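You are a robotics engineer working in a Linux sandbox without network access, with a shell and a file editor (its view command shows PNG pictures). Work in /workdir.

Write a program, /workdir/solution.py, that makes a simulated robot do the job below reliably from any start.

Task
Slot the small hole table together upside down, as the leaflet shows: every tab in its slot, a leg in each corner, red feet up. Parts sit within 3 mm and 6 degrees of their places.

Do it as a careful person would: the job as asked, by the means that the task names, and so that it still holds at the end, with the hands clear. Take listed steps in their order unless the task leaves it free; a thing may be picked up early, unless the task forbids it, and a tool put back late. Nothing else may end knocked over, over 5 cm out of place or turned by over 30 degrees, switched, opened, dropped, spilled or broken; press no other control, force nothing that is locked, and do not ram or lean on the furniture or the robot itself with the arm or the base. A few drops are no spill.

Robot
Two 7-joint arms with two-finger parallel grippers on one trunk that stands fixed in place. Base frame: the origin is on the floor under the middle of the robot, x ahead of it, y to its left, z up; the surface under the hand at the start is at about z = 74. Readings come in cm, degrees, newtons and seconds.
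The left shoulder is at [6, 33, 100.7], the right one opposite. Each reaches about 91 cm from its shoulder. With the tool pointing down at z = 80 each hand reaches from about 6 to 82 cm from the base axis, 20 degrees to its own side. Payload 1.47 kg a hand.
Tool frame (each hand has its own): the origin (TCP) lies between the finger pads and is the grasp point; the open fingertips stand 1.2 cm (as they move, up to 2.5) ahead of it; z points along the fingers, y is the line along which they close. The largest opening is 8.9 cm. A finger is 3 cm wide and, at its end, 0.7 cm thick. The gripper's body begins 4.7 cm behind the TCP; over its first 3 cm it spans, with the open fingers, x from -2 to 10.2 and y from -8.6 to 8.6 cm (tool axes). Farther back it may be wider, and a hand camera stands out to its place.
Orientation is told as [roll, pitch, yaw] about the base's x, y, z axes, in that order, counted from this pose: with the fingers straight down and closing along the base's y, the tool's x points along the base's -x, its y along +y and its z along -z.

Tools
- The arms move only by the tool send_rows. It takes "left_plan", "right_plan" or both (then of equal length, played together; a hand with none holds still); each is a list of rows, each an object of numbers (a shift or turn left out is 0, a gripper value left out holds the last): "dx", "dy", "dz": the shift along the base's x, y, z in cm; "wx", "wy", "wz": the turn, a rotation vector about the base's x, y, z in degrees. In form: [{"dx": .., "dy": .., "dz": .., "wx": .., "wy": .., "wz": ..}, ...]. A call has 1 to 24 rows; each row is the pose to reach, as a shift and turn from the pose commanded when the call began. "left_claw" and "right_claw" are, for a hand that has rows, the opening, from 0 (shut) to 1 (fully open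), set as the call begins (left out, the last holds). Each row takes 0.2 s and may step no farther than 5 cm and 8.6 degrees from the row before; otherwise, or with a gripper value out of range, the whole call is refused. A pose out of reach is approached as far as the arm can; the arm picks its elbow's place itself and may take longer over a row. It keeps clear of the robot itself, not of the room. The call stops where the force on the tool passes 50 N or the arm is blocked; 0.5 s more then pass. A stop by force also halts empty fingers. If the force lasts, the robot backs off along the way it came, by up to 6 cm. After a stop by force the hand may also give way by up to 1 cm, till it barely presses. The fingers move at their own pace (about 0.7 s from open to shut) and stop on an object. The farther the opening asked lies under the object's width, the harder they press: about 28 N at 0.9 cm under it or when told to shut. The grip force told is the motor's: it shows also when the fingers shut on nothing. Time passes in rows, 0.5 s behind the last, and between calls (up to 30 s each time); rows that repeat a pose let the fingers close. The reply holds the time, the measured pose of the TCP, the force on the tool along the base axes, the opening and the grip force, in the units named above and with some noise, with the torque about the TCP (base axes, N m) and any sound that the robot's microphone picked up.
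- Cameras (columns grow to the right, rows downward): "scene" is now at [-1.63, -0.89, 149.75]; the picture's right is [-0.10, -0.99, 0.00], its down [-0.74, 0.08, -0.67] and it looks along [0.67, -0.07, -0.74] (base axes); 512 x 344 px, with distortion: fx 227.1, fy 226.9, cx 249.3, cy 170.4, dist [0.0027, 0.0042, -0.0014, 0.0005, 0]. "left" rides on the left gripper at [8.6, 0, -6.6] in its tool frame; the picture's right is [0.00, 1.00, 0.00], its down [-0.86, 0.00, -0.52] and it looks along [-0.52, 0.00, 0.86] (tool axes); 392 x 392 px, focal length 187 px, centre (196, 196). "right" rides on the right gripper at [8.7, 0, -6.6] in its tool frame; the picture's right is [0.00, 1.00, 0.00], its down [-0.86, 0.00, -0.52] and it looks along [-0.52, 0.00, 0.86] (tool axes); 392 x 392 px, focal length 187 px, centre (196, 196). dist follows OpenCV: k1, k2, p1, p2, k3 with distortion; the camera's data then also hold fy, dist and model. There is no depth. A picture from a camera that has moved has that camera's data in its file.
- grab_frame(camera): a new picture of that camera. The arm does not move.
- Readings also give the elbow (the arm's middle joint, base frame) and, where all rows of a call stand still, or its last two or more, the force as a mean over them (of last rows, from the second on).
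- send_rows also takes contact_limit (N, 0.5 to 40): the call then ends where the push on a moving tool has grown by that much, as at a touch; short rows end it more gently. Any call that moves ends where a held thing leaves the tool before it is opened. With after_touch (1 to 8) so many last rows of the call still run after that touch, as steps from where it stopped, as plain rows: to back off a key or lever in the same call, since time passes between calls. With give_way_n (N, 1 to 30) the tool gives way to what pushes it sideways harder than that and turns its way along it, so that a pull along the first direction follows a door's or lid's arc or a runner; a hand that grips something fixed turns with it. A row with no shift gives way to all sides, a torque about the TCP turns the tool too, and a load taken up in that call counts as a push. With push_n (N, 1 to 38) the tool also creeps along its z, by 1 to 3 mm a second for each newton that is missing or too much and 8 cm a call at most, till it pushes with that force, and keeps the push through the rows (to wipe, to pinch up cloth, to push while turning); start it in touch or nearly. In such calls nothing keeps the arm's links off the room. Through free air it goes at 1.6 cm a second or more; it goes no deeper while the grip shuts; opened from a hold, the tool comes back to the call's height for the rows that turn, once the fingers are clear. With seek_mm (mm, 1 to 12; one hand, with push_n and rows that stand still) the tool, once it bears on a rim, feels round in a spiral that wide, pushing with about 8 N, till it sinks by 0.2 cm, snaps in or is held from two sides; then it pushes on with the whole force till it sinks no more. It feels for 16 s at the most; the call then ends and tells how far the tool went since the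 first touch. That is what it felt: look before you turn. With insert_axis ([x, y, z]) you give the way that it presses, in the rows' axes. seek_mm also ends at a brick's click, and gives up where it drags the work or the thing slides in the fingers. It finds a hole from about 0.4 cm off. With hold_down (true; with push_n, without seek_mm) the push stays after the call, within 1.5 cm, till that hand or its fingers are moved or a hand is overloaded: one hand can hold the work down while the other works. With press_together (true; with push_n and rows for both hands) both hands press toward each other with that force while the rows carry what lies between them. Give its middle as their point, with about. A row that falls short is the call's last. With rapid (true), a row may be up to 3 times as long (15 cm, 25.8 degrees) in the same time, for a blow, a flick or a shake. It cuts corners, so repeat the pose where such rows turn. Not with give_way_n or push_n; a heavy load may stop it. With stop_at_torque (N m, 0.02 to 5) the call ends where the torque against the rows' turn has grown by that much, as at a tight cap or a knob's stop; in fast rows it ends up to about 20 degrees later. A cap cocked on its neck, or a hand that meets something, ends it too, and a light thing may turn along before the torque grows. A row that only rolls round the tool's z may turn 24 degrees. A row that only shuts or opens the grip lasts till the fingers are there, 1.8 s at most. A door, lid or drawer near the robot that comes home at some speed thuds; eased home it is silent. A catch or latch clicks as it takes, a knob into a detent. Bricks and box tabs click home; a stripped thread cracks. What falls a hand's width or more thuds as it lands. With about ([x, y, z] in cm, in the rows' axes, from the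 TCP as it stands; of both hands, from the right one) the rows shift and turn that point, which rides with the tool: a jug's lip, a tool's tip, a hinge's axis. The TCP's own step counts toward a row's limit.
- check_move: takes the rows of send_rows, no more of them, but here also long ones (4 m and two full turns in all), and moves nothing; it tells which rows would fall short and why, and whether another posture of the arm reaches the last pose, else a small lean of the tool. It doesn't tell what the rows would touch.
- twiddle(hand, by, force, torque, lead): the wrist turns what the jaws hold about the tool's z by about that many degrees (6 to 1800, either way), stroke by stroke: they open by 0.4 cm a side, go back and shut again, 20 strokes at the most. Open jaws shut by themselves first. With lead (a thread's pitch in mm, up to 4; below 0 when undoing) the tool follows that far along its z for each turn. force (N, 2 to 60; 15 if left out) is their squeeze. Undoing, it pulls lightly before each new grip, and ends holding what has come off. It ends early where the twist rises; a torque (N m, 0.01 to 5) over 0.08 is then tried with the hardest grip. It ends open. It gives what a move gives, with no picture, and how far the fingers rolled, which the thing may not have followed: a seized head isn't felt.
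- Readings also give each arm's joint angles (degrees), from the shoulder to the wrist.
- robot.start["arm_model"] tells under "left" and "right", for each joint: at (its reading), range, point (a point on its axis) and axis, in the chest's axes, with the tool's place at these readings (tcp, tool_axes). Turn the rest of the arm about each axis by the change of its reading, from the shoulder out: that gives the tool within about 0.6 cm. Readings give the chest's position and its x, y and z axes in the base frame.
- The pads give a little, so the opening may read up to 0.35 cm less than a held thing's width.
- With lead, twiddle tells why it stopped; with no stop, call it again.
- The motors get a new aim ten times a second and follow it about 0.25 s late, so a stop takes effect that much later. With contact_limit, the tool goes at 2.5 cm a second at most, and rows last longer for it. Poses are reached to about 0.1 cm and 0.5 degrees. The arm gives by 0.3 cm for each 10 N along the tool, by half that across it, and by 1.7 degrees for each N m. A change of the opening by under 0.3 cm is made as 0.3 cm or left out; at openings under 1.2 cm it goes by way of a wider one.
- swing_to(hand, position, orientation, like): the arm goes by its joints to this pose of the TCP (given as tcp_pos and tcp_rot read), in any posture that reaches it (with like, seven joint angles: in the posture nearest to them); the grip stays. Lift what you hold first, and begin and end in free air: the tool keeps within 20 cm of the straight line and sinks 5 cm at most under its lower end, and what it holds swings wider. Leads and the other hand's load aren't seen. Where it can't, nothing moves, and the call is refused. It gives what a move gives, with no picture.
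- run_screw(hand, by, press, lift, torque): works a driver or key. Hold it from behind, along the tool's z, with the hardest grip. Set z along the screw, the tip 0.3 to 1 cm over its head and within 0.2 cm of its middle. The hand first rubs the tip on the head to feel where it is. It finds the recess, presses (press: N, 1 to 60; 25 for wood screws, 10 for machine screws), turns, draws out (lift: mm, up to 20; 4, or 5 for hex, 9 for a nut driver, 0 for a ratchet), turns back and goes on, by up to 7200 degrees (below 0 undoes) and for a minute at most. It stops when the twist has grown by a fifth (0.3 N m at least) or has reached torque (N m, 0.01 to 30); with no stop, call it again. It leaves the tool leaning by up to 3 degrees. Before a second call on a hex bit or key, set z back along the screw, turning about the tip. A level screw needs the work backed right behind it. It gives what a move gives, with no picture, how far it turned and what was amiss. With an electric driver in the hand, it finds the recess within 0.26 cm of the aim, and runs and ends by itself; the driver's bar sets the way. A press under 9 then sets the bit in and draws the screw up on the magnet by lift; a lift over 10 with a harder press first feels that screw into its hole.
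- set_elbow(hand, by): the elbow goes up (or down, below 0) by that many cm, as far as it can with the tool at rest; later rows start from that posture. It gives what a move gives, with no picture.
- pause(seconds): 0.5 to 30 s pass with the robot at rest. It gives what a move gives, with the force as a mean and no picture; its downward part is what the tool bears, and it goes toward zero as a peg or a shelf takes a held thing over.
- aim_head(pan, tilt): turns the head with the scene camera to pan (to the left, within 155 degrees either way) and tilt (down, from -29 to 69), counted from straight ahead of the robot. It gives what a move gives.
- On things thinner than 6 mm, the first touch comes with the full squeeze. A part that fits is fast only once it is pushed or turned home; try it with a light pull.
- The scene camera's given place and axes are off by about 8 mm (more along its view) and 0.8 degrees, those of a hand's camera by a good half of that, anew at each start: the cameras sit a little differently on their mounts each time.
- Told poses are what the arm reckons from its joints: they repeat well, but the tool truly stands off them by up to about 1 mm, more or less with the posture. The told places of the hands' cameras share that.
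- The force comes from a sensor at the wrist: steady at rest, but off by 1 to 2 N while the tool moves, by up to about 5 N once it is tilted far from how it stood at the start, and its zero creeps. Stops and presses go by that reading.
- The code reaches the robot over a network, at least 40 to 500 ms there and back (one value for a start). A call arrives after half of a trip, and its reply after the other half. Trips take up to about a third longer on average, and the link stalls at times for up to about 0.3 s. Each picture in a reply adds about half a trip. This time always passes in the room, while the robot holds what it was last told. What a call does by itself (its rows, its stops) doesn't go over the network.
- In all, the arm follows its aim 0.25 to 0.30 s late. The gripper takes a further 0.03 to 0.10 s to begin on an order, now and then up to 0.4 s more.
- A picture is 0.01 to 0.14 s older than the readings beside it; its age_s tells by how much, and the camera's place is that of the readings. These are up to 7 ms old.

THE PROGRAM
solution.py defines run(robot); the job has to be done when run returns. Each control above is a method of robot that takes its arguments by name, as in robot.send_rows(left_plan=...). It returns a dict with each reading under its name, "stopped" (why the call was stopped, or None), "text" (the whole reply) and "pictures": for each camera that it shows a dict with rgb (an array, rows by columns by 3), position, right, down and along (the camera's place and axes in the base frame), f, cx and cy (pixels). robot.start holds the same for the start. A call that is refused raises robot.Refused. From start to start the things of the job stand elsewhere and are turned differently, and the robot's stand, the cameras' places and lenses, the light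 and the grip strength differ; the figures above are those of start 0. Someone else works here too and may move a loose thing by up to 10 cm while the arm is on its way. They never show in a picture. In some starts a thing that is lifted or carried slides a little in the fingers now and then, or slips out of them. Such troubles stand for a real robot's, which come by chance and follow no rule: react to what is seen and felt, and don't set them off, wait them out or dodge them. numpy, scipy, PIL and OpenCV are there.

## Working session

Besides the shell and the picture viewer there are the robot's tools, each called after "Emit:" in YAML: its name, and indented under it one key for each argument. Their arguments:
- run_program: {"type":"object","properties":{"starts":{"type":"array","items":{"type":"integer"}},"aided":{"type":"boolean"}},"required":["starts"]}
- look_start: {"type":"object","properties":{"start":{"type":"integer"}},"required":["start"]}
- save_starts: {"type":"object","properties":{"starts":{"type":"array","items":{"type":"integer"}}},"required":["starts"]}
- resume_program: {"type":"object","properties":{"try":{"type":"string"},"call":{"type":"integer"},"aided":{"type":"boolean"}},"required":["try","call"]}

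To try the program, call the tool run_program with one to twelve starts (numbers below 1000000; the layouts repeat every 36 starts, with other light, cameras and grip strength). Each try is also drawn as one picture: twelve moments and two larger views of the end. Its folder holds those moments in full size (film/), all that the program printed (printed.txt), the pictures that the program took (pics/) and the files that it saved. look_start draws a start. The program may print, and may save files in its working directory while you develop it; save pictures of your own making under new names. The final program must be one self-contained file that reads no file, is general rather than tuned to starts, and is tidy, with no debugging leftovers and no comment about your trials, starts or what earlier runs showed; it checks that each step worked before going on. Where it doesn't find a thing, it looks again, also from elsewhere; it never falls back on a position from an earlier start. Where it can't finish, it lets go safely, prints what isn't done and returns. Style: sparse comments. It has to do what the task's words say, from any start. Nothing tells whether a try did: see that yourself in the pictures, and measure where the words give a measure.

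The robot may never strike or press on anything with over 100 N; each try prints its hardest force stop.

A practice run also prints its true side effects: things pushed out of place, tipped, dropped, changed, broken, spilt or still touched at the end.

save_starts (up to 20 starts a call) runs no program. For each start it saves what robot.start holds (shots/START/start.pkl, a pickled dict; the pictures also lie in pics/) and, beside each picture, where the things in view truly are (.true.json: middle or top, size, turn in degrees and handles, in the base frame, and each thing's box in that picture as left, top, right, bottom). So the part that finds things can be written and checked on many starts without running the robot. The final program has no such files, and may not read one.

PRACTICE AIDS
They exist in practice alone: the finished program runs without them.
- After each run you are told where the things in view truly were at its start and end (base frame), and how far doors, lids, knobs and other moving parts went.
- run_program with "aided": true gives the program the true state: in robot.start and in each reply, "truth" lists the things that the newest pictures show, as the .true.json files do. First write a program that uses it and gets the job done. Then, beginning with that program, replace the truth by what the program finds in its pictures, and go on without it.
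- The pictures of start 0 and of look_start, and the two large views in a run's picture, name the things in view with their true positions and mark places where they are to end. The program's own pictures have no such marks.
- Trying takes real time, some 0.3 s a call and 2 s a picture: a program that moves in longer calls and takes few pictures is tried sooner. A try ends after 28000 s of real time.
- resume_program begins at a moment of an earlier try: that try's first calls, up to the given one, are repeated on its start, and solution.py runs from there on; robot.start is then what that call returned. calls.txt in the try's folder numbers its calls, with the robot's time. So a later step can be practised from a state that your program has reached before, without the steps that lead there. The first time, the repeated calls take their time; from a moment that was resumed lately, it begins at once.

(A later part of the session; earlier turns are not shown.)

```bash
cd /workdir && cat src/10_vision.py
```

```text
# ---------------------------------------------------------------- vision

def directions(picture):
    """Edge directions as complex numbers of twice their normal's angle, from 0 (faint) to 1 in size."""
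    slope = cv2.Sobel(picture, -1, 1, 0) + 1j * cv2.Sobel(picture, -1, 0, 1)
    return (slope ** 2).sum(2) / ((np.abs(slope) ** 2).sum(2) + 70 ** 2)


class View:
    """A picture with its camera. mount holds that camera's offset from its told place."""

    def __init__(self, picture, mount=None, blockers=()):
        self.rgb = np.asarray(picture['rgb'], np.float32)
        self.directions = directions(self.rgb)
        self.told = np.eye(4)
        axes = np.column_stack([picture[key] for key in ('right', 'down', 'along')])
        self.told[:3] = np.c_[Rotation.from_matrix(axes).as_matrix(), picture['position']]
        self.focal = np.array([picture['f'], picture.get('fy', picture['f'])])
        self.centre = np.array([picture['cx'], picture['cy']]) - 0.5
        self.radial = np.asarray(picture.get('dist', (0, 0)))[:2]
        self.mount = np.zeros(6) if mount is None else mount
        self.blockers = list(blockers)

    @property
    def pose(self):
        return self.told @ frame(*self.mount)

    def pixels(self, points):
        """Where points of the camera's frame fall in the picture."""
        flat = points[..., :2] / np.maximum(points[..., 2:], 0.1)
        square = np.minimum((flat ** 2).sum(-1, keepdims=True), 4)
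        return flat * (1 + square * (self.radial[0] + square * self.radial[1])) * self.focal + self.centre

    def project(self, points):
        return self.pixels(apply(inverse(self.pose), points))

    def on_level(self, pixel, z):
        pose = self.pose
        ray = (pixel - self.centre) / self.focal @ pose[:3, :2].T + pose[:3, 2]
        return pose[:3, 3] + ray * (z - pose[2, 3]) / np.minimum(ray[..., 2:], -1e-3)

    def shows(self, points, blockers=()):
        pixels = self.project(points)
        seen = ((pixels > 3) & (pixels < np.array(self.rgb.shape[1::-1]) - 4)).all(1)
        seen[seen] = ~hidden(self.pose[:3, 3], points[seen], self.blockers + list(blockers))
        return seen

    def colours(self, pixels):
        rows = np.clip(pixels, -9, 999).astype(np.float32).reshape(len(pixels), -1, 2)
        found = cv2.remap(self.rgb, rows, None, cv2.INTER_CUBIC, borderMode=cv2.BORDER_REPLICATE)
        return found.reshape(pixels.shape[:-1] + (3,))


class Sight:
    """The edges of a part that one view shows."""

    def __init__(self, view, part, blockers=()):
        edges = EDGES[part.kind]
        self.view = view
        to_camera = inverse(view.pose) @ part.pose
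        sight = inverse(to_camera)[:3, 3] - edges[:, :3]
        face, wall = ((sight * edges[:, i:i + 3]).sum(1) > 0 for i in (6, 9))
        self.edges = edges
        pixels, normals = self.normals(to_camera)
        below = view.pixels(apply(to_camera, edges[:, :3] - edges[:, 6:9] * edges[:, 12:13]))
        width = np.abs(((below - pixels) * normals).sum(1))
        keep = edges[np.arange(len(edges)), 13 + face + 2 * wall] > 0
        # A wall that is only a pixel wide blurs into its edge.
        keep &= ~(wall & (width > 0.3) & (width < 1.5))
        self.edges = edges[keep & view.shows(apply(part.pose, edges[:, :3]), blockers)]

    def normals(self, to_camera):
        pixels = self.view.pixels(apply(to_camera, self.edges[:, :3]))
        along = self.view.pixels(apply(to_camera, self.edges[:, :3] + 0.01 * self.edges[:, 3:6])) - pixels
        along /= np.linalg.norm(along, axis=1, keepdims=True) + 1e-12
        return pixels, along[:, ::-1] * [1, -1]

    def likeness(self, to_camera):
        """For each edge, from -1 to 1, how well the picture shows it right where it is expected."""
        pixels, normals = self.normals(to_camera)
        shown = map_coordinates(self.view.directions, pixels.T[::-1], order=1)
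        return (shown * (normals @ [1, -1j]) ** 2).real

    def locate(self, to_camera, reach):
        """Finds each edge within reach pixels of where it is expected."""
        self.found = np.zeros(len(self.edges), bool)
        self.pixels, self.across = self.normals(to_camera)
        if not len(self.edges):
            return
        steps = np.arange(-reach - 1, reach + 1.01, 0.25)
        grid = (self.pixels[:, None, None] + steps[:, None, None] * self.across[:, None, None]
                + np.array([[-1], [0], [1]]) * (self.across[:, ::-1] * [1, -1])[:, None, None])
        # Blur is even on both sides of an edge only in linear light.
        light = np.maximum(self.view.colours(grid).mean(2), 1) ** 2.2
        profile = light / (2.2 * light.mean((1, 2), keepdims=True) ** (1.2 / 2.2))
        slope, steps = np.linalg.norm(profile[:, 4:] - profile[:, :-4], axis=2), steps[2:-2]
        before, here, after = slope[:, :-2], slope[:, 1:-1], slope[:, 2:]
        merit = here * (here >= before) * (here > after) * np.exp(-(steps[1:-1] / reach) ** 2)
        best = np.arange(len(merit)), merit.argmax(1)
        bend = np.minimum(before[best] - 2 * here[best] + after[best], -1e-6)
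        offset = steps[1:-1][best[1]] + 0.125 * (before[best] - after[best]) / bend
        self.found = merit[best] > 8
        self.pixels = self.pixels + offset[:, None] * self.across

    def misses(self, to_camera):
        expected = self.view.pixels(apply(to_camera, self.edges[self.found, :3]))
        return ((self.pixels[self.found] - expected) * self.across[self.found]).sum(1)


def fit(sights, transforms, spread, reaches=(4, 3, 2, 1.5), located=False):
    """Finds the small offsets x, about spread in size, at which the part-to-camera transforms(x)
    lay the sights on their pictures. Returns x, and the share and count of edges that agree."""
    spread = np.asarray(spread, float)
    x = np.zeros(len(spread))

    def misses(offsets):
        return np.concatenate([s.misses(t) for s, t in zip(sights, transforms(offsets * spread))])

    for reach in reaches:
        if not located:
            for sight, transform in zip(sights, transforms(x * spread)):
                sight.locate(transform, reach)
        miss = misses(x)
        slopes = np.column_stack([(misses(x + d) - miss) / 0.01 for d in 0.01 * np.eye(len(x))])
        change = np.zeros(len(x))
        for _ in range(6):
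            weight = 4 / (1 + ((miss + slopes @ change) / (0.2 * reach)) ** 2)
            weighted = slopes.T * weight
            change = -np.linalg.solve(weighted @ slopes + np.eye(len(x)), weighted @ miss + x)
        x += change
    for sight, transform in zip(sights, transforms(x * spread)):
        sight.count = int((np.abs(sight.misses(transform)) < 0.6).sum())
    count = sum(sight.count for sight in sights)
    return x * spread, count / max(1, sum(len(sight.edges) for sight in sights)), count


def refine(part, views, blockers=(), spread=(1, 1, 0.03, 8, 0, 0), reaches=(4, 3, 2, 1.5), fitted=()):
    """Fits a part to views; spread tells how free it is along and about its own axes.
    fitted lists the parts that ride on it, as kind and pose."""
    places = [frame()] + [place for _, place in fitted]
    group = [part] + [Part(kind, part.pose @ place) for kind, place in fitted]
    boxes = [member.box for member in group]
    sights = [Sight(view, member, list(blockers) + boxes[:i] + boxes[i + 1:])
              for view in views for i, member in enumerate(group)]
    starts = [inverse(view.pose) @ part.pose for view in views]

    def transforms(x):
        offset = frame(*x)
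        return [start @ offset @ place for start in starts for place in places]

    x, support, count = fit(sights, transforms, spread, reaches)
    out = Part(part.kind, part.pose @ frame(*x))
    out.support, out.count, out.sights = support, count, sights
    return out


class Area:
    """A level patch of the table, in square cells."""

    def __init__(self, xs, ys, cell=0.2):
        self.cell = cell
        self.points = np.stack(np.meshgrid(np.arange(*xs, cell), np.arange(*ys, cell)), -1)

    @classmethod
    def around(cls, pose, radius, cell=0.2):
        x, y = pose[:2, 3]
        return cls((x - radius, x + radius), (y - radius, y + radius), cell)

    def picture(self, view, z, blockers=()):
        """The view as seen from straight above at height z, and which cells it shows."""
        points = np.dstack([self.points, np.full(self.points.shape[:2], z)])
        coarse = points[::3, ::3]
        seen = view.shows(coarse.reshape(-1, 3), blockers).reshape(coarse.shape[:2]).astype(np.uint8)
        seen = cv2.resize(seen, points.shape[1::-1], interpolation=cv2.INTER_NEAREST)
        return view.colours(view.project(points)), cv2.erode(seen, np.ones((5, 5))) > 0

    def directions(self, views, z, blockers=()):
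        total, count = 0, 0
        for view in views:
            picture, seen = self.picture(view, z, blockers)
            total = total + seen * directions(picture)
            count = count + seen
        return total / np.maximum(count, 1)

    def search(self, views, z, outline, yaws, count, apart, blockers=()):
        """The poses at height z at which a flat outline lies best on the views' edges."""
        size = self.points.shape[:2]
        pad = int(np.abs(outline[:, :2]).max() * 1.5 / self.cell)
        shape = [fft.next_fast_len(n + pad) for n in size]
        spectrum = fft.fft2(self.directions(views, z, blockers).astype(np.complex64), shape)
        best, best_yaw = np.full(size, -1.0), np.zeros(size)
        for yaw in yaws:
            spin = np.exp(1j * np.radians(yaw))
            at = -(outline[:, :2] @ [1, 1j]) * spin / self.cell
            stamp = np.zeros(shape, np.complex64)
            np.add.at(stamp, (np.rint(at.imag).astype(int), np.rint(at.real).astype(int)),
                      -np.conj((outline[:, 2:] @ [1, 1j]) * spin) ** 2 / len(outline))
            score = fft.ifft2(spectrum * fft.fft2(stamp)).real[:size[0], :size[1]]
            best_yaw[score > best] = yaw
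            best = np.maximum(best, score)
        found = []
        for _ in range(count):
            cell = np.unravel_index(best.argmax(), size)
            pose = frame(*self.points[cell], z, best_yaw[cell])
            found.append((pose, best[cell]))
            local = np.abs((self.points - pose[:2, 3]) @ pose[:2, :2])
            best[(local < apart).all(2)] = -1
        return found

    def bare_table(self, views, blockers):
        """For each cell, how far it lies from anything that is neither table nor among the blockers."""
        votes = np.zeros(self.points.shape[:2])
        for view in views:
            picture, seen = self.picture(view, TABLE, [grown(b, 0.6) for b in blockers])
            # Seen at a slant, a table's side would pass for its top.
            seen &= np.linalg.norm(self.points - view.pose[:2, 3], axis=2) < 0.75 * (view.pose[2, 3] - TABLE)
            shade = np.log(cv2.GaussianBlur(picture, (0, 0), 0.7).clip(0) + 8)
            tint = shade - shade[..., 1:2] * (1, 0, 1)
            warm = seen & (tint[..., 0] - tint[..., 2] > 0.3)
            if warm.sum() > 100:
                wood = (np.abs(tint - np.median(tint[warm], 0)) < (0.12, 0.7, 0.2)).all(2)
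                votes += seen * np.where(wood, 1.1, -1)
        bare = votes > 0
        for b in blockers:
            gap = (np.abs((self.points - b[:2, 3]) @ b[:2, :3]) - b[3, :3]).max(2)
            bare |= (gap < 1.5) | (gap < 4) & (votes == 0)
        return cv2.distanceTransform(np.pad(bare, 1).astype(np.uint8), cv2.DIST_L2, 5)[1:-1, 1:-1] * self.cell

    def value(self, cells, points):
        index = (np.atleast_2d(points)[:, :2] - self.points[0, 0]) / self.cell
        return map_coordinates(cells, index.T[::-1], order=1)


def top_outline(kind, face=frame()):
    """The outline of the part's face that lies level on top when the part has the pose face."""
    edges = EDGES[kind]
    points, along = apply(face, edges[:, :3]), edges[:, 3:6] @ face[:3, :3].T
    keep = (np.abs(points[:, 2]) < 0.01) & (np.abs(along[:, 2]) < 0.01)
    return np.c_[points[keep, :2], along[keep, :2]]


def find_plate(views, area, blockers=(), spread=(1, 1, 0.03, 8, 0, 0), fitted=(), yaws=range(0, 180, 2)):
    """The plate, with the parts fitted in it, or None."""
    guesses = [pose for pose, _ in area.search(views, PLATE_TOP, top_outline('plate'), yaws, 4, 2, blockers)]
    tops = [top_outline(kind, shifted(place, z=-STRIP_BODY)) for kind, place in fitted if kind != 'leg']
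    if len(tops) > 2:
        found = area.search(views, PLATE_TOP + STRIP_BODY, np.vstack(tops), yaws, 4, 2, blockers)
        guesses += [shifted(pose, z=-STRIP_BODY) for pose, _ in found]
    fits = [Part('plate', pose) for pose in guesses]
    for _ in range(2):
        fits = [refine(plate, views, blockers, spread, fitted=fitted) for plate in fits]
    best = max(fits, key=lambda plate: plate.count)
    return best if best.support > 0.6 and best.count > 60 else None


def calibrate(plates):
    """From one hand's separate fits of the resting plate: its camera's mount, and the plate."""
    sights = [plate.sights[0] for plate in plates]
    start = frame(*plates[0].pose[:2, 3], PLATE_TOP, heading(plates[0].pose))
    starts = [start @ frame(yaw=180 * round((heading(plate.pose) - heading(start)) / 180)) for plate in plates]

    def transforms(x):
        return [inverse(sight.view.told @ frame(*x[:6])) @ shifted(pose, *x[6:9] + sag) @ frame(yaw=x[9])
                for sight, pose, sag in zip(sights, starts, x[10:].reshape(-1, 3))]

    spread = [1, 1, 1, 1, 1, 1, 3, 3, 0.1, 3] + [0.03] * 3 * len(sights)
    x, support, _ = fit(sights, transforms, spread, (100, 10, 3, 1.5, 1.5), located=True)
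    return x[:6], Part('plate', shifted(start, *x[6:9]) @ frame(yaw=x[9])), support


def is_red(view):
    red, green, blue = cv2.split(cv2.GaussianBlur(view.rgb, (0, 0), 0.8))
    return (red - np.maximum(green, blue)) > 0.28 * (red + green + blue + 30)


def red_spots(view):
    """The middles and areas, in pixels, of the picture's red patches."""
    _, _, stats, middles = cv2.connectedComponentsWithStats(is_red(view).astype(np.uint8))
    return zip(middles[1:], stats[1:, cv2.CC_STAT_AREA])


def find_standing_legs(views, blockers=(), base=TABLE):
    top, legs = base + LEG_BODY + FOOT, []
    for view in views:
        eye = view.pose
        for middle, area in red_spots(view):
            spot = view.on_level(middle, top - FOOT / 4)
            ray = spot - eye[:3, 3]
            depth = ray @ eye[:3, 2]
            expected = np.pi * (FOOT_RADIUS * view.focal[0]) ** 2 * -ray[2] / depth ** 3
            if not 0.6 < area / expected < 2 or any(np.linalg.norm(leg.pose[:2, 3] - spot[:2]) < 2.5 for leg in legs):
                continue
            fits = [refine(Part('leg', frame(*spot[:2], top, yaw)), views, blockers, (0.5, 0.5, 0.01, 10, 0, 0))
                    for yaw in range(0, 90, 15)]
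            best = max(fits, key=lambda leg: leg.count)
            if best.support > 0.45 and best.count > 40:
                legs.append(best)
    return legs


def tell_strip(line_pose, views, kinds, blockers):
    """Which strip lies along that line, and where on it, going by holes, notches and ends."""
    best = None
    for kind in kinds:
        sights = [Sight(view, Part(kind, line_pose), blockers) for view in views]
        for sight in sights:
            sight.edges = sight.edges[np.abs(sight.edges[:, 3]) < 0.9]
        starts = [inverse(sight.view.pose) @ line_pose for sight in sights]
        for x in np.arange(-4, 4.01, 0.15):
            scores = np.concatenate([s.likeness(start @ frame(x)) for s, start in zip(sights, starts)])
            score = scores.sum() / (len(scores) + 20)
            if best is None or score > best.likeness:
                best = Part(kind, line_pose @ frame(x))
                best.likeness = score
    return best


def find_upright_strips(views, area, top, kinds, count, blockers=()):
    """Strips that stand on edge with their top at that height."""
    found = area.search(views, top, top_outline('short apron'), np.arange(0, 180, 1.5), count, (14, 1.5), blockers)
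    lines = [Part('short apron', pose) for pose, score in found if score > 0.4]
    strips = []
    for strip in lines:
        others = [other.box for other in lines if other is not strip] + list(blockers)
        strip = refine(strip, views, others, (0.01, 0.2, 0.005, 2, 0, 0), (2, 1.5))
        strip = tell_strip(strip.pose, views, kinds, others)
        seen = refine(strip, views, others, (0.2, 0.2, 0.005, 2, 0, 0), (2, 1.5))
        if strip.likeness > 0.25 and sum(sight.count > 40 for sight in seen.sights) > 1:
            strips.append(seen)
    return strips
```

```bash
cd /workdir && cat src/11_stray.py src/20_arm.py
```

```text
def clues(view, known, on_table):
    """What a view shows beyond the known parts, in four layers: two for the directions of edges,
    one for grey where table should be (below 0 for wood), and one for red."""
    size = view.rgb.shape[1::-1]
    grid = np.stack(np.meshgrid(*(np.arange(1, n, 2) - 0.5 for n in size)), -1)
    ground = view.on_level(grid.reshape(-1, 2), TABLE + 0.05)
    boxes = [part.box for part in known]

    def enlarged(mask, margin):
        mask = cv2.resize(mask.reshape(grid.shape[:2]).astype(np.uint8), size)
        return cv2.erode(mask, np.ones((margin, margin)))

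    free = enlarged(~hidden(view.pose[:3, 3], ground, view.blockers), 7)
    open_ground = enlarged(~hidden(view.pose[:3, 3], ground, boxes), 3)
    table = enlarged(on_table(ground), 3) * free
    shade = np.log(cv2.GaussianBlur(view.rgb, (0, 0), 0.8) + 15)
    warmth = shade[..., 0] - shade[..., 2]
    wood = np.percentile(warmth[table * open_ground > 0], 60) if (table * open_ground).any() else 0.5
    red = is_red(view)
    grey = np.clip((wood - 0.25 - warmth) / 0.1, -1, 1) * ~red
    edges = table * cv2.dilate((grey >= 0).astype(np.uint8), np.ones((5, 5)))
    for part in known:
        lines = EDGES[part.kind][view.shows(apply(part.pose, EDGES[part.kind][:, :3]), boxes)]
        ends = [view.project(apply(part.pose, lines[:, :3] + side * lines[:, 3:6])) for side in (-0.3, 0.3)]
        cv2.polylines(edges, np.rint(np.stack(ends, 1)).astype(np.int32), False, 0, 3)
    edges = edges * directions(200 * shade)
    layers = edges.real, edges.imag, np.where(grey > 0, open_ground * table, free) * grey, red * open_ground
    return np.dstack(layers).astype(np.float32)


def surface(kind):
    """Points on a part's grey body and on its red foot."""
    if kind == 'leg':
        body = list(itertools.product((-1.4, 1.4), (-1.4, 1.4), np.arange(-10.4, -1, 1.1)))
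        return np.array(body), np.c_[circle(0, 0, 1.2, count=8)[:, :2], np.full(8, -0.2)]
    end, _, _, radius, holes, *_ = STRIPS[kind]
    body = [(x, 0, z) for x in np.linspace(0.4 - end, end - 0.4, int(1.4 * end)) for z in (-0.4, -2.25, -4.1)
            if z != -2.25 or np.abs(np.subtract(holes, x)).min() > radius + 0.3]
    return np.array(body), np.zeros((0, 3))


class Stray:
    """Looks for a part that may lie anyhow: random guesses at its pose climb toward the clues."""

    def __init__(self, kind, views, known, on_table):
        self.kind, self.views = kind, views
        self.boxes = [part.box for part in known]
        self.clues = [clues(view, known, on_table) for view in views]
        self.rng = np.random.default_rng(0)
        shape = Part(kind, frame()).box
        self.centre, self.half = shape[:3, 3], shape[3, :3]

    def guesses(self, near, radius, count):
        rng = self.rng
        roll = rng.choice([0, 90, -90], count) + rng.uniform(-60, 60, count) * (rng.random(count) < 0.4)
        turn, pitch = rng.uniform(-45, 45, count) * (rng.random((2, count)) < 0.35)
        angles_ = np.c_[rng.uniform(0, 360, count), pitch * (self.kind != 'leg'), roll]
        turns = Rotation.from_euler('ZYX', angles_, degrees=True).as_matrix()
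        heights = TABLE + rng.choice([0.3, 0.3, 0.3, 1.5, 3, 5.2], count) + np.abs(turns[:, 2]) @ self.half
        return turns, np.c_[near[:2] + rng.uniform(-radius, radius, (count, 2)), heights]

    def scores(self, turns, centres, layers, step):
        edges = EDGES[self.kind]
        edges = edges[(edges[:, 7] < 0.5) | (self.kind == 'leg')][::step]
        body, foot = surface(self.kind)
        points = (np.vstack([edges[:, :3], body, foot]) - self.centre).T.astype(np.float32)
        first, second = len(edges), len(edges) + len(body)
        total = 0
        for view, layer in zip(self.views, layers):
            turn = (view.pose[:3, :3].T @ turns).astype(np.float32)
            x, y, z = (turn @ points + apply(inverse(view.pose), centres)[..., None].astype(np.float32)).swapaxes(0, 1)
            x, y = x / z, y / z
            (fx, fy), (cx, cy) = view.focal.tolist(), view.centre.tolist()
            shown = cv2.remap(layer, x * fx + cx, y * fy + cy, cv2.INTER_LINEAR)
            dx, dy, dz = (turn @ edges[:, 3:6].T.astype(np.float32)).swapaxes(0, 1)
            dx, dy = dx - x[:, :first] * dz, dy - y[:, :first] * dz
            fitting = (shown[:, :first, 0] * (dy * dy - dx * dx) - shown[:, :first, 1] * 2 * dx * dy)
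            total += (fitting / (dx * dx + dy * dy + 0.05)).mean(1) * self.gain
            total += shown[:, first:second, 2].mean(1) * 0.5 + shown[:, second:, 3].sum(1) * 0.04
        return total / len(self.views)

    def pose(self, turn, centre):
        pose = frame(*centre - turn @ self.centre)
        pose[:3, :3] = turn
        return pose

    def climb(self, turns, centres, layers, step, size):
        rng, half = self.rng, self.half
        score = self.scores(turns, centres, layers, step)
        swing = 35 / np.hypot(np.roll(half, 1), np.roll(half, 2))
        for _ in range(100):
            scale = size * rng.choice([0.3, 1, 2]) * (rng.random((len(turns), 6)) < 0.6)
            change = rng.normal(0, 1, scale.shape) * scale * np.r_[0.3 + half / 15, swing]
            flip = np.diag([1, -1, -1]) if rng.random() < 0.1 else np.eye(3)
            turned = turns @ flip @ Rotation.from_rotvec(change[:, 3:], degrees=True).as_matrix()
            moved = centres + (turns @ change[:, :3, None])[..., 0]
            moved[:, 2] = np.maximum(moved[:, 2], TABLE - 0.2 + np.abs(turned[:, 2]) @ half)
            new = self.scores(turned, moved, layers, step)
            better = new > score
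            turns[better], centres[better], score[better] = turned[better], moved[better], new[better]
        return score

    def find(self, near, radius=14):
        turns, centres = self.guesses(near, radius, 150000)
        for blur, count, step in ((5, 800, 4), (2.5, 250, 2), (1.2, 50, 1)):
            self.gain = 1 + blur / 2
            layers = [cv2.GaussianBlur(clue, (0, 0), blur) for clue in self.clues]
            score = np.concatenate([self.scores(turns[i:i + 3000], centres[i:i + 3000], layers, step)
                                    for i in range(0, len(turns), 3000)])
            order = np.argsort(-score)[:4 * count]
            keys = np.rint(np.c_[centres[order] / 1.5, 3 * turns[order, :, 2]])
            order = order[np.sort(np.unique(keys, axis=0, return_index=True)[1])]
            best = [i for i in order[:2 * count]
                    if clearance([Part(self.kind, self.pose(turns[i], centres[i])).box], self.boxes) > -0.3 - blur / 4]
            turns, centres = turns[best[:count]], centres[best[:count]]
            if not best:
                return None
            score = self.climb(turns, centres, layers, step, blur / 5)
        best = score.argmax()
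        part = refine(Part(self.kind, self.pose(turns[best], centres[best])), self.views, self.boxes,
                      (0.2, 0.2, 0.2, 2, 2, 3), (2, 1.5))
        part.score = score[best]
        return part

# ---------------------------------------------------------------- arms

ROW_KEYS = ('dx', 'dy', 'dz', 'wx', 'wy', 'wz')
FULL_OPENING = 8.9
ARM_LENGTH, WRIST_BACK, WRIST_ASIDE = 64.9, 24.7, 7.6
CAMERA = frame(-8.6, 0, 6.6)


class Trouble(Exception):
    """A step that can't be done as things stand."""


class Dropped(Trouble):
    """The part has left the fingers."""


class Lost(Trouble):
    """A loose part is not where it was seen."""

    def __init__(self, part, message):
        super().__init__(message)
        self.part = part


class Hand:
    def __init__(self, robot, side):
        self.robot, self.side = robot, side
        self.outward = 1 if side == 'left' else -1
        self.shoulder = np.add(robot.start['chest position'], robot.start['arm_model'][side]['point'][0])
        self.home = frame(*self.shoulder[:2] + (32, 15 * self.outward), TABLE + 38, 180 + 20 * self.outward)
        self.mount = np.zeros(6)
        self.held = None
        self.read(robot.start)
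        self.aim = self.pose

    def read(self, reply):
        roll, tilt, yaw = reply[self.side + '_tcp_rot']
        self.pose = frame(*reply[self.side + '_tcp_pos'], yaw, tilt, roll)
        self.force = np.array(reply[self.side + '_contact_force'])
        self.torque = np.array(reply[self.side + '_torque'])
        self.width = reply[self.side + '_grip_width']
        self.joints = np.array(reply[self.side + '_joint angles'])
        self.stopped = reply['stopped']

    def bearing(self, pose):
        x, y, _ = apply(pose, (0, 0, WRIST_BACK)) - self.shoulder
        return np.degrees(np.arctan2(y, x))

    def reserve(self, pose):
        """How far inside its reach the arm is at a pose; below 0 outside, or where the wrist would wind up."""
        x, y, z = apply(inverse(pose), self.shoulder) - (0, 0, WRIST_BACK)
        stretch = np.hypot(z, np.hypot(x, y) - WRIST_ASIDE)
        winding = abs(wrap(heading(pose) - self.bearing(pose) - 180))
        return min(ARM_LENGTH - stretch, stretch - 22, (125 - winding) / 3)

    def ease(self, pose):
        """0 where the hand works freely at and above a pose, less near its limits."""
        reserve = min(self.reserve(pose), self.reserve(shifted(pose, z=7)))
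        return min(reserve - 5, 0) / 1.5 if reserve > 1 else -np.inf

    def way(self, start, goal, step=4.5, turn=8):
        """Poses from start to goal; the hand turns the way round that doesn't wind up its wrist."""
        ends = np.array([np.r_[pose[:3, 3], angles(pose)] for pose in (start, goal)])
        if np.linalg.norm(turn_between(start, goal)) > 30:
            for end, pose in zip(ends, (start, goal)):
                end[3] = self.bearing(pose) + (end[3] - self.bearing(pose)) % 360
        else:
            ends[1, 3:] = ends[0, 3:] + wrap(ends[1, 3:] - ends[0, 3:])
        for count in itertools.count(max(1, int(np.ceil(distance(start, goal) / step)))):
            poses = [frame(*values) for values in np.linspace(*ends, count + 1)]
            if all(np.linalg.norm(turn_between(*pair)) <= turn for pair in zip(poses, poses[1:])):
                return poses[1:]

    def play(self, poses, opening=None, **options):
        """Goes through poses, counted from the last aim. Returns whether it got through."""
        if opening is not None:
            options[self.side + '_claw'] = min(1.0, opening / FULL_OPENING)
        for first in range(0, len(poses), 24):
            rows = [np.r_[(pose - self.aim)[:3, 3], turn_between(self.aim, pose)] for pose in poses[first:first + 24]]
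            options[self.side + '_plan'] = [dict(zip(ROW_KEYS, row.tolist())) for row in rows]
            self.read(self.robot.send_rows(**options))
            self.aim = self.pose if self.stopped else poses[first + len(rows) - 1]
            if self.held and self.width < self.held.thickness - 0.25:
                raise Dropped(f'the {self.held.kind} slipped out of the fingers')
            if self.stopped:
                return False
        return True

    def move(self, *goals, step=4.5, opening=None, **options):
        """Goes along straight lines, starting in free air."""
        self.aim = self.pose
        ends = (self.aim,) + goals
        poses = [pose for start, end in zip(ends, goals) for pose in self.way(start, end, step) + [end]]
        # The motors take whole steps of 1 mm and half a degree.
        last = frame(*self.aim[:3, 3] + np.round((poses[-1] - self.aim)[:3, 3], 1))
        turn = np.round(2 * turn_between(self.aim, poses[-1])) / 2
        last[:3, :3] = Rotation.from_rotvec(turn, degrees=True).as_matrix() @ self.aim[:3, :3]
        return self.play(poses[:-2] + [last, last], opening, **options)

    def at(self, pose):
        return distance(self.pose, pose) < 0.4 and np.linalg.norm(turn_between(self.pose, pose)) < 2

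    def swing(self, goal):
        """Goes by the joints into the posture with the elbow up."""
        yaw, tilt, roll = angles(goal).tolist()
        like = [-self.outward * self.bearing(goal) - 20, 30, 35, 100, -25, 60, 0]
        self.read(self.robot.swing_to(hand=self.side, position=goal[:3, 3].tolist(),
                                      orientation=[roll, tilt, yaw], like=[float(a) for a in like]))
        self.aim = self.pose

    def grip(self, opening):
        self.play([self.aim], opening)

    def rest(self, seconds=0.5):
        self.read(self.robot.pause(seconds=seconds))

    def load(self):
        """The held part in the base frame."""
        return Part(self.held.kind, self.pose @ self.held.pose)

    def boxes(self, pose=None):
        boxes = list(gripper_boxes(self.width)) + ([self.held.box] if self.held else [])
        return carried(self.pose if pose is None else pose, boxes)

    def look(self):
        picture = self.robot.grab_frame(camera=self.side)['pictures'][self.side]
        return View(picture, self.mount, carried(self.pose, gripper_boxes(self.width)[1:]))

    def viewpoint(self, target, yaw, tilt, away):
        """A pose from which the camera sees target, drawn in toward the shoulder as far as needed."""
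        pose = frame(*target, yaw, tilt) @ frame(tilt=-25) @ frame(z=away) @ frame(tilt=25) @ inverse(CAMERA)
        inward = (self.shoulder - pose[:3, 3])[:2]
        for _ in range(40):
            if self.reserve(pose) > 2:
                return pose
            pose = shifted(pose, *inward / np.linalg.norm(inward))
        return None
```

```bash
cd /workdir && cat src/30_job.py
```

```text
# ---------------------------------------------------------------- the job

STIFFNESS = 21.0
GRIP_DEPTH = {'strip': 0.6, 'leg': 1.4}
OPENING = {'strip': 2.2, 'leg': 6.5}

# Heights above its seat at which a part may catch on something. It rests on the first
# when it is set down 1 cm nearer the plate's middle along the axes in ASIDE.
RIMS = {'long rib': (0.5,), 'cross rib': (4.5, 2.25, 0.5), 'long apron': (5.0, 4.5, 0.5),
        'short apron': (5.0, 4.5, 0.5), 'leg': (4.5,)}
ASIDE = {'long rib': (0, 1), 'cross rib': (1, 1), 'long apron': (0, 1), 'short apron': (1, 0), 'leg': (1, 1)}

Plan = collections.namedtuple('Plan', 'merit part hand start grasp end blocking')
NO_PLAN = -8


def family(kind):
    return 'leg' if kind == 'leg' else 'strip'


def seat_of(kind, place):
    x, y, yaw = place
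    return frame(x, y, LEG_BODY + FOOT if kind == 'leg' else STRIP_BODY, yaw)


def alike(kind, pose):
    """The poses in which a part looks the same."""
    return [pose @ frame(yaw=yaw) for yaw in range(0, 360, 90 if kind == 'leg' else 180)]


def nearest_alike(kind, pose, to):
    return min(alike(kind, pose), key=lambda other: np.linalg.norm(turn_between(other, to)))


def grasps(kind):
    """Poses of the hand on a part, each with what speaks against it."""
    depth = GRIP_DEPTH[family(kind)]
    if kind == 'leg':
        return [(frame(max(0, tilt - 45) / 15, 0, -depth, tilt=tilt), abs(tilt - 15) / 15)
                for tilt in (15, 0, 30, 45, 60)]
    return [(frame(x, 0, -depth, tilt=tilt), abs(tilt - 25) / 12 + abs(x) / 2)
            for tilt, x in ((25, 0), (35, 0), (15, -1.5), (45, 0), (35, 2), (45, 2), (25, -2), (45, 4))]


def search_patterns():
    """Sweeps across a part's seat, as shifts and turns, that widen until it finds its way in."""
    for x, turn, reach in ((0, 0, 0.2), (0.1, 0, 0.2), (-0.1, 0, 0.2), (0, 0.6, 0.2), (0, -0.6, 0.2),
                           (0.2, 0, 0.3), (-0.2, 0, 0.3), (0.1, 0.6, 0.3), (-0.1, -0.6, 0.3),
                           (0.1, -0.6, 0.3), (-0.1, 0.6, 0.3), (0.3, 0, 0.3), (-0.3, 0, 0.3)):
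        yield [frame(x, 0, 0.3, turn)] + [frame(x, y * reach, 0, turn) for y in (0, 0.5, 1, 0.5, 0, -0.5, -1, -0.5, 0)]


class Job:
    def __init__(self, robot):
        self.robot = robot
        self.hands = [Hand(robot, side) for side in ('left', 'right')]
        self.plate = None
        self.fitted = []
        self.loose = []
        self.racks = []
        self.area = self.room = None

    # What stands where

    def assembly(self):
        return [self.plate] + [Part(kind, self.plate.pose @ seat) for kind, seat in self.fitted]

    def obstacles(self, *but):
        parts = (self.assembly() if self.plate else []) + self.loose
        return [part.box for part in parts if not any(part is other for other in but)]

    def rack_boxes(self):
        return [box(slot.pose, (-8, 8), (-1.9, 1.9), (-RACK_TOP, -3.4)) for slot in self.racks]

    def on_table(self, points):
        filled = cv2.morphologyEx((self.room > 0).astype(np.float32), cv2.MORPH_CLOSE, np.ones((11, 11)))
        return self.area.value(filled, points) > 0.5

    def open_seats(self, kind):
        seats = [seat_of(kind, place) for place in STEPS[kind]]
        return [seat for seat in seats if all(distance(seat, taken) > 1 for _, taken in self.fitted)]

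    # Moving about

    def use(self, hand):
        for other in self.hands:
            if other is not hand and not other.at(other.home):
                self.travel(other, other.home, opening=FULL_OPENING)

    def travel(self, hand, goal, opening=None):
        """Up, across and down, as low as hand and load can pass."""
        obstacles = self.obstacles()
        if np.hypot(*(goal - hand.pose)[:2, 3]) < 0.6 and np.linalg.norm(turn_between(hand.pose, goal)) < 3:
            obstacles = []
        for z in np.arange(min(hand.pose[2, 3], goal[2, 3]), TABLE + 35, 1.5).tolist() + [TABLE + 35]:
            start, end = (shifted(pose, z=max(0, z - pose[2, 3])) for pose in (hand.pose, goal))
            if all(clearance(hand.boxes(pose), obstacles) > 1.2 for pose in [start] + hand.way(start, end, 2)):
                break
        if distance(hand.pose, start) > 0.1 and not hand.move(start, step=3):
            raise Trouble('the hand met something on its way up')
        through = hand.move(end, opening=opening)
        if through and not hand.at(end):
            hand.move(shifted(hand.pose, z=max(0, TABLE + 25 - hand.pose[2, 3])))
            hand.swing(shifted(end, z=max(0, TABLE + 25 - end[2, 3])))
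            through = hand.move(end)
        if through and distance(end, goal) > 0.1:
            through = hand.move(goal, step=2.5, contact_limit=12)
        if not (through and hand.at(goal)):
            raise Trouble('the hand could not get to where it was going')

    def look_at(self, hand, target, yaw=180, tilt=25, away=28):
        pose = hand.viewpoint(np.maximum(target, (40, -60, 0)), yaw, tilt, away)
        if pose is None:
            return []
        self.use(hand)
        self.travel(hand, shifted(pose, z=max(0, TABLE + 16 - pose[2, 3])), FULL_OPENING)
        return [hand.look()]

    # Finding the kit

    def unfold(self):
        for hand in self.hands:
            above = shifted(hand.pose, z=max(0, hand.home[2, 3] - hand.pose[2, 3]))
            hand.move(above, frame(*hand.home[:3, 3], *angles(above)), opening=FULL_OPENING)
        for hand in self.hands:
            hand.swing(hand.home)

    def plate_guesses(self):
        for pan in (0, 25, -25):
            self.use(None)
            self.robot.aim_head(pan=pan, tilt=45)
            view = View(self.robot.grab_frame(camera='scene')['pictures']['scene'])
            area = Area((30, 95), (-50, 50), 0.4)
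            yield area.search([view], PLATE_TOP, top_outline('plate'), range(0, 180, 3), 1, 2)[0][0]
        for y in (0, 20, -20):
            yield frame(60, y, TABLE)

    def calibrate(self, hand):
        """Views of the plate from all round, which also tell how the hand's camera sits."""
        for _ in range(3):
            views, plates = [], []
            for x, y, turn, tilt, away in ((0, 0, 0, 30, 30), (0, 0, -90, 30, 27), (0, 0, -50, 0, 27),
                                           (-4, 0, 45, 15, 28), (-8, 8, 0, 10, 34), (0, 14, 0, 30, 28)):
                target = self.plate.pose[:3, 3] + (x, y * hand.outward, 0)
                for view in self.look_at(hand, target, 180 + turn * hand.outward, tilt, away):
                    views.append(view)
                    plates.append(find_plate([view], Area.around(self.plate.pose, 16), spread=(1, 1, 1, 5, 1, 1)))
                if not any(plates):
                    return []
            plates = [plate for plate in plates if plate]
            mount, self.plate, support = calibrate(plates)
            log('mount', mount, show(self.plate.pose), support, len(plates))
            if len(plates) >= 4 and support > 0.75:
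                hand.mount[:] = mount
                return views
            self.plate = Part('plate', frame(*plates[-1].pose[:2, 3], PLATE_TOP, heading(plates[-1].pose)))
        return []

    def survey(self):
        for guess in self.plate_guesses():
            self.plate, views = Part('plate', guess), []
            for hand in self.hands:
                seen = self.calibrate(hand)
                if not seen:
                    break
                views += seen
                for x, y, tilt, away in ((0, 28, 30, 28), (6, 28, 35, 42), (-14, 28, 10, 36), (-20, 8, 20, 32)):
                    views += self.look_at(hand, self.plate.pose[:3, 3] + (x, y * hand.outward, 0), 180, tilt, away)
            else:
                break
        else:
            self.plate = None
            raise Trouble('the plate was not found')
        self.area = Area.around(self.plate.pose, 50, 0.5)
        legs = find_standing_legs(views)
        strips = find_upright_strips(views, Area.around(self.plate.pose, 45), TABLE + RACK_TOP, STRIPS, 12,
                                     [leg.box for leg in legs])
        self.loose = legs + strips
        self.racks = [Part(strip.kind, strip.pose) for strip in strips]
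        self.room = self.area.bare_table(views, self.obstacles() + self.rack_boxes())
        for p in self.loose: log(p.kind, show(p.pose)[:4], round(p.support, 2))
        keep('survey', dict(views=[slim(v) for v in views], room=self.room))

    def follow_plate(self, hand, view):
        """Updates the plate from a view."""
        blockers = [part.box for part in self.loose + ([hand.load()] if hand.held else [])]
        plate = refine(self.plate, [view], blockers, (0.5, 0.5, 0.03, 3, 0, 0), fitted=self.fitted)
        log('   plate', show(plate.pose)[:4], round(plate.support, 2), plate.count)
        stash(self, hand, view)
        if plate.support < 0.65 or plate.count < 40:
            plate = find_plate([view], Area.around(self.plate.pose, 28), blockers, fitted=self.fitted,
                               yaws=heading(self.plate.pose) + np.arange(-60, 61, 2))
            log('   plate searched', plate and show(plate.pose))
            if plate is None:
                raise Trouble('the plate did not show')
        self.plate = Part('plate', shifted(plate.pose, z=PLATE_TOP - plate.pose[2, 3]))

    def look_around(self, spot):
        """Views of a spot from above and from three sides."""
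        hand = min(self.hands, key=lambda hand: abs(hand.shoulder[1] - spot[1]))
        target = np.r_[spot[:2], TABLE + 3]
        return [view for y, tilt in ((-11, 30), (0, 25), (11, 30), (0, 55))
                for view in self.look_at(hand, target + (0, y, 0), 180, tilt, 25)]

    def search(self, kind, spot):
        views = self.look_around(spot)
        known = self.assembly() + self.loose
        keep('search%04d' % self.robot.n, dict(views=[slim(v) for v in views], known=[bare(p) for p in known], kind=kind, spot=spot))
        p = Stray(kind, views, known, self.on_table).find(spot)
        log('   found', kind, p and (show(p.pose), round(p.support, 2), [s.count for s in p.sights], round(p.score, 2)))
        if p:
            self.loose.append(p)
        return p

    # Planning

    def loose_legs(self, but=None):
        return [part for part in self.loose if part.kind == 'leg' and part is not but]

    def room_for(self, part, hand_pose):
        """The loose legs in the way of the hand at that pose, or None if something else is."""
        legs, gripper = self.loose_legs(part), carried(hand_pose, gripper_boxes(OPENING[family(part.kind)]))
        if clearance(gripper, self.obstacles(part, *legs)) < 0.25:
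            return None
        return [leg for leg in legs if distance(leg.pose, hand_pose) < 25 and clearance(gripper, [leg.box]) < 0.6]

    def ways_to_hold(self, part):
        """Plans, as yet without an end, for taking a loose part."""
        ways = []
        for hand, pose, (grasp, cost) in itertools.product(self.hands, alike(part.kind, part.pose), grasps(part.kind)):
            ease = hand.ease(pose @ grasp)
            blocking = self.room_for(part, pose @ grasp) if ease > -np.inf else None
            if blocking is not None:
                ways.append(Plan(ease - cost - 3 * len(blocking), part, hand, pose, grasp, None, blocking))
        return ways

    def best_plan(self, ways, target, check_room=True):
        """The best of the ways that also bring the part to target, or None."""
        plans = [way._replace(merit=way.merit + way.hand.ease(end @ way.grasp), end=end)
                 for way in ways for end in alike(way.part.kind, target)]
        best = None
        for plan in sorted(plans, key=lambda plan: -plan.merit):
            if plan.merit <= (best.merit if best else -np.inf):
                break
            blocking = self.room_for(plan.part, plan.end @ plan.grasp) if check_room else []
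            if blocking is not None and (best is None or plan.merit - 3 * len(blocking) > best.merit):
                best = plan._replace(merit=plan.merit - 3 * len(blocking), blocking=plan.blocking + blocking)
        return best

    def pairing(self, ways, seats, plate_pose, check_room=True):
        """Shares out parts, given by their ways to hold, among seats: a merit, and seats with plans."""
        plans = [[self.best_plan(options, plate_pose @ seat, check_room) for seat in seats] for options in ways]
        merits = np.array([[max(plan.merit, NO_PLAN + 1) if plan else NO_PLAN for plan in row] for row in plans])
        pairs = list(zip(*linear_sum_assignment(merits, maximize=True)))
        return sum(merits[pair] for pair in pairs), [(seats[j], plans[i][j]) for i, j in pairs]

    def corridor(self, goal):
        """The plate's boxes on its way to a goal."""
        shift = (goal - self.plate.pose)[:2, 3]
        return [Part('plate', shifted(self.plate.pose, *share * shift)).box for share in np.linspace(0.2, 1, 5)]

    def working_place(self):
        """Where the plate should lie for the arms to reach all its open seats."""
        ways = {kind: [self.ways_to_hold(part) for part in self.loose if part.kind == kind] for kind in STRIPS}

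        def merit(pose):
            return sum(self.pairing(options, self.open_seats(kind), pose, False)[0]
                       for kind, options in ways.items() if options)

        start, legs = self.plate.pose, self.loose_legs()
        fixed = self.rack_boxes() + [part.box for part in self.loose if part.kind != 'leg']
        best, best_merit = start, merit(start) + 3
        snug = min(0.6, clearance([self.plate.box], fixed) - 0.05)
        inner = [(i * (PLATE_HALF[0] - 2), j * (PLATE_HALF[1] - 2), 0) for i in (-1, 0, 1) for j in (-1, 0, 1)]
        for x, y in itertools.product(range(-24, 7, 2), np.arange(-12, 12.1, 1.5)):
            goal = shifted(start, x, y)
            corridor = self.corridor(goal)
            bare = min(self.area.value(self.room, apply(step, inner)).min() for step in corridor)
            if bare < 1 or clearance(corridor, fixed) < snug:
                continue
            value = merit(goal) - 0.15 * np.hypot(x, y) - sum(clearance(corridor, [leg.box]) < 2 for leg in legs)
            if value > best_merit:
                best, best_merit = goal, value
        return best

    def parking_plan(self, part, keep_clear, seats=()):
        """A plan to stand a part on the bare table; with seats, where it can be taken to one of them."""
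        ways = [way for way in self.ways_to_hold(part) if not way.blocking]
        others = self.obstacles(part) + self.rack_boxes() + list(keep_clear)
        height = LEG_BODY + FOOT if part.kind == 'leg' else STRIP_BODY + TAB
        half = part.box[3, 0] - 2
        spots = []
        for (x, y), yaw in itertools.product(self.area.points[::4, ::4].reshape(-1, 2), (0, 45) if half < 1 else (0, 90)):
            pose = frame(x, y, TABLE + height, yaw)
            bare = self.area.value(self.room, apply(pose, [(along * half, 0, 0) for along in (-1, 0, 1)])).min()
            if bare > 5:
                gap = clearance([Part(part.kind, pose).box], others)
                if gap > 2.5:
                    spots.append((min(gap, 7) + min(bare, 8) / 2 - distance(pose, part.pose) / 12, pose))
        best, best_merit = None, -np.inf
        for merit, pose in sorted(spots, key=lambda spot: -spot[0]):
            if merit <= best_merit:
                break
            plan = self.best_plan(ways, pose)
            if plan is None or plan.blocking:
                continue
            merit += plan.merit
            if seats and merit > best_merit:
                resting, part.pose = part.pose, pose
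                onward = self.pairing([self.ways_to_hold(part)], seats, self.plate.pose)[1][0][1]
                part.pose = resting
                merit += onward.merit if onward else -np.inf
            if merit > best_merit:
                best, best_merit = plan, merit
        return best

    # Handling

    def grasp(self, plan):
        """Closes the hand on a part, looking at it on the way down."""
        part, hand, pose = plan.part, plan.hand, plan.start
        log('take', part.kind, hand.side, show(pose)[:4], 'grasp', show(plan.grasp)[[0, 4]], 'merit', round(plan.merit, 1))
        self.use(hand)
        for height in (6, 0):
            for _ in range(3):
                self.travel(hand, shifted(pose @ plan.grasp, z=height), OPENING[family(part.kind)])
                hand.rest()
                seen = refine(Part(part.kind, pose), [hand.look()], self.obstacles(part), (0.4, 0.4, 0.01, 3, 0, 0))
                log('   seen', show(inverse(pose) @ seen.pose)[:4], round(seen.support, 2), seen.count, 'F', hand.force)
                if seen.support < 0.45:
                    raise Lost(part, f'the {part.kind} was no longer there')
                shift, pose = distance(seen.pose, pose), seen.pose
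                part.pose = pose
                if shift < (0.3 if height else 0.2):
                    break
        hand.grip(0)
        hs(hand, '   gripped')
        if abs(hand.width - part.thickness) > 0.35:
            raise Lost(part, f'the fingers missed the {part.kind}')
        in_hand = inverse(hand.pose) @ pose
        hand.held = Part(part.kind, frame(in_hand[0, 3], 0, in_hand[2, 3], tilt=angles(in_hand)[1]))

    def take(self, plan):
        hand = plan.hand
        self.grasp(plan)
        self.loose.remove(plan.part)
        if not hand.move(shifted(hand.pose, z=2), step=1, contact_limit=20):
            raise Trouble(f'the {plan.part.kind} did not come free')

    def check_grip(self, hand, view):
        """Updates the held part's place in the fingers from the hand's own picture."""
        spread = (0.3, 0.05, 0.05, 0.5, 0.5, 0.2) if hand.held.kind == 'leg' else (0.3, 0.05, 0.02, 0.3, 0.3, 0.02)
        seen = refine(hand.load(), [view], (), spread, (8, 5, 3, 2, 1.5))
        log('   grip', show(inverse(hand.load().pose) @ seen.pose), round(seen.support, 2), seen.count)
        hand.held.pose = inverse(hand.pose) @ seen.pose

    def line_up(self, hand, place):
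        """Holds the part at a place that is counted from the plate, going by the camera."""
        for _ in range(4):
            self.travel(hand, self.plate.pose @ place @ inverse(hand.held.pose))
            hand.rest()
            view = hand.look()
            self.check_grip(hand, view)
            self.follow_plate(hand, view)
            log('   miss', show(inverse(self.plate.pose @ place) @ hand.load().pose))
            if distance(self.plate.pose @ place, hand.load().pose) < 0.35:
                return
        raise Trouble(f'the {hand.held.kind} could not be lined up')

    def sound(self, hand, seat):
        """Sets the part down beside its seat to feel how low it hangs in the fingers."""
        kind = hand.held.kind
        x, y = np.where(seat[:2, 3] > 0, -1, 1) * ASIDE[kind]
        landing = shifted(seat, x, y, RIMS[kind][0])
        self.line_up(hand, shifted(landing, z=1.6))
        if not self.set_down(hand, 2.6):
            raise Trouble(f'the {kind} touched nothing')
        sag = hand.load().pose[2, 3] - (self.plate.pose @ landing)[2, 3]
        log('   SAG', round(sag, 2))
        hand.held.pose = inverse(hand.pose) @ shifted(hand.load().pose, z=-sag)
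        hand.move(shifted(hand.pose, z=0.7))

    def feel_in(self, hand, target):
        """Lowers the part into its seat under a light load, sweeping it wherever it catches."""
        kind, free, patterns = hand.held.kind, hand.force, search_patterns()
        to_hand, offset, aim = inverse(hand.held.pose), frame(), RIMS[kind][0] + 0.7
        outward = np.sign((target - self.plate.pose)[:3, 3] @ target[:3, 1]) * ('apron' in kind)

        def pose(height, shift):
            return target @ frame(y=0.2 * outward * (height > 1), z=height) @ shift @ to_hand

        hand.move(pose(aim, offset))
        for _ in range(50):
            height, load = hand.load().pose[2, 3] - target[2, 3], hand.force[2] - free[2]
            log('     ', show(inverse(target) @ hand.load().pose @ frame(z=-5)) + [0, 0, 5, 0, 0, 0], 'F',
                (hand.force - free) @ target[:3, :3], 'T', hand.torque @ target[:3, :3], 'aim', round(aim, 2), (hand.stopped or '')[:30])
            if load < 3:
                stops = [rim + gap for rim in RIMS[kind] for gap in (0.25, -0.25) if rim + gap < aim - 0.2]
                lower = max(stops + [0.15]) if aim > 0.5 else aim - (5.5 - load) / STIFFNESS
                if lower < -1.2:
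                    break
                poses = [pose(z, offset) for z in np.linspace(aim, lower, int((aim - lower) / 0.5) + 2)[1:]]
                through = hand.play(poses + poses[-1:], **({'contact_limit': 12} if aim - lower > 0.6 else {}))
                aim = lower if through else hand.load().pose[2, 3] - target[2, 3]
            elif height < 0.2:
                return True
            elif load > 10:
                aim += (load - 5.5) / STIFFNESS
                hand.play([pose(aim, offset)] * 2)
            else:
                sweep = next(patterns, None)
                if sweep is None:
                    break
                offset = sweep[-1]
                hand.play([pose(aim, shift) for shift in sweep + [offset]])
        return False

    def let_go(self, hand):
        part, hand.held = hand.load(), None
        hand.grip(part.thickness + 1.4)
        hand.move(shifted(hand.pose, z=4.5), step=1.5)
        self.loose.append(part)
        return part

    def inspect(self, hand, part):
        """The part that the hand has just let go of, as it shows from one side."""
        poses = [shifted(hand.pose, *side * hand.pose[:2, 1], 4) for side in (-7, 7)]
        self.travel(hand, max(poses, key=hand.reserve), FULL_OPENING)
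        hand.rest()
        view = hand.look()
        self.follow_plate(hand, view)
        spread = (0.3, 0.3, 0.3, 2, 0.7, 0.7) if part.kind == 'leg' else (0.3, 0.3, 0.3, 2, 2, 3)
        return refine(part, [view], self.obstacles(part), spread, (6, 4, 3, 2, 1.5))

    def fit_part(self, seat, plan):
        hand, kind = plan.hand, plan.part.kind
        seat = nearest_alike(kind, seat, inverse(self.plate.pose) @ plan.end)
        self.take(plan)
        for _ in range(3):
            self.sound(hand, seat)
            self.line_up(hand, shifted(seat, z=RIMS[kind][0] + 0.7))
            if self.feel_in(hand, self.plate.pose @ seat):
                break
            log('   RETRY')
            hand.move(shifted(hand.pose, z=RIMS[kind][0] + 1.6 - (hand.load().pose - self.plate.pose @ seat)[2, 3]), step=1)
        else:
            raise Trouble(f'the {kind} did not go into its seat')
        part = self.let_go(hand)
        seen = self.inspect(hand, part)
        error = inverse(self.plate.pose @ seat) @ seen.pose
        log('   FITTED', kind, show(error @ frame(z=-2.25)) + [0, 0, 2.25, 0, 0, 0], round(seen.support, 2), seen.count)
        self.loose.remove(part)
        self.fitted.append((kind, seat))

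    def park(self, part, keep_clear=(), seats=()):
        plan = self.parking_plan(part, keep_clear, seats)
        if plan is None:
            raise Trouble(f'there was no place to set a {part.kind} down')
        hand = plan.hand
        log('park at', show(plan.end)[:4])
        self.take(plan)
        self.travel(hand, shifted(plan.end, z=1.6) @ inverse(hand.held.pose))
        self.set_down(hand, 3)
        self.let_go(hand)

    def set_down(self, hand, depth):
        """Lowers the hand gently, by depth at most. Returns whether it touched."""
        touched = not hand.move(shifted(hand.pose, z=-depth), step=0.15, contact_limit=4)
        hs(hand, '   down')
        return touched

    def drag_plate(self, goal):
        """Draws the plate along by a strip that stands in it."""
        log('drag to', show(goal)[:4])
        shift = (goal - self.plate.pose)[:2, 3]
        fitted, plans = self.fitted, []
        for index, (kind, seat) in enumerate(fitted):
            if kind != 'leg':
                self.fitted = fitted[:index] + fitted[index + 1:]
                ways = [way for way in self.ways_to_hold(Part(kind, self.plate.pose @ seat)) if not way.blocking]
                plans += [way._replace(merit=way.merit + way.hand.ease(shifted(way.start @ way.grasp, *shift))) for way in ways]
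        self.fitted = fitted
        plan = max(plans, key=lambda plan: plan.merit)
        hand = plan.hand
        self.fitted = [(kind, seat) for kind, seat in fitted if distance(self.plate.pose @ seat, plan.start) > 1]
        self.grasp(plan)
        self.fitted = fitted
        start = shifted(hand.aim, z=-0.1)
        for share in (0.25, 0.5, 0.75, 1):
            end = shifted(start, *shift * share)
            hand.play(hand.way(hand.aim, end, 0.8) + [end])
            hs(hand, '   dragged')
        hand.play([shifted(end, *-0.2 * shift / np.linalg.norm(shift))] * 2)
        hs(hand, '   eased')
        self.plate = Part('plate', goal)
        self.loose.remove(self.let_go(hand))
        self.follow_plate(hand, hand.look())

    # The steps

    def place_plate(self):
        for _ in range(3):
            goal = self.working_place()
            if distance(goal, self.plate.pose) < 1:
                return
            corridor = self.corridor(goal)
            for leg in self.loose_legs():
                if clearance(corridor, [leg.box]) < 2:
                    self.park(leg, corridor)
            while not self.fitted:
                self.advance('long rib')
            checkpoint(self)
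            self.drag_plate(goal)

    def advance(self, kind):
        checkpoint(self)
        parts, seats = [part for part in self.loose if part.kind == kind], self.open_seats(kind)
        if not parts:
            raise Trouble(f'a {kind} was not found')
        pairs = self.pairing([self.ways_to_hold(part) for part in parts], seats, self.plate.pose)[1]
        pairs = [(seat, plan) for seat, plan in pairs if plan]
        if not pairs:
            return self.park(parts[0], seats=seats)
        seat, plan = max(pairs, key=lambda pair: pair[1].merit)
        if plan.blocking:
            return self.park(plan.blocking[0])
        self.fit_part(seat, plan)

    def work(self):
        if not self.plate:
            self.unfold()
            self.survey()
        self.place_plate()
        for kind in STEPS:
            while self.open_seats(kind):
                self.advance(kind)
        self.use(None)


def run(robot):
    job = make_job(robot)
    try:
        job.work()
    except (Trouble, robot.Refused) as trouble:
        log('GAVE UP', trouble)
        print('Not done:', trouble)
        for hand in job.hands: hs(hand)
```

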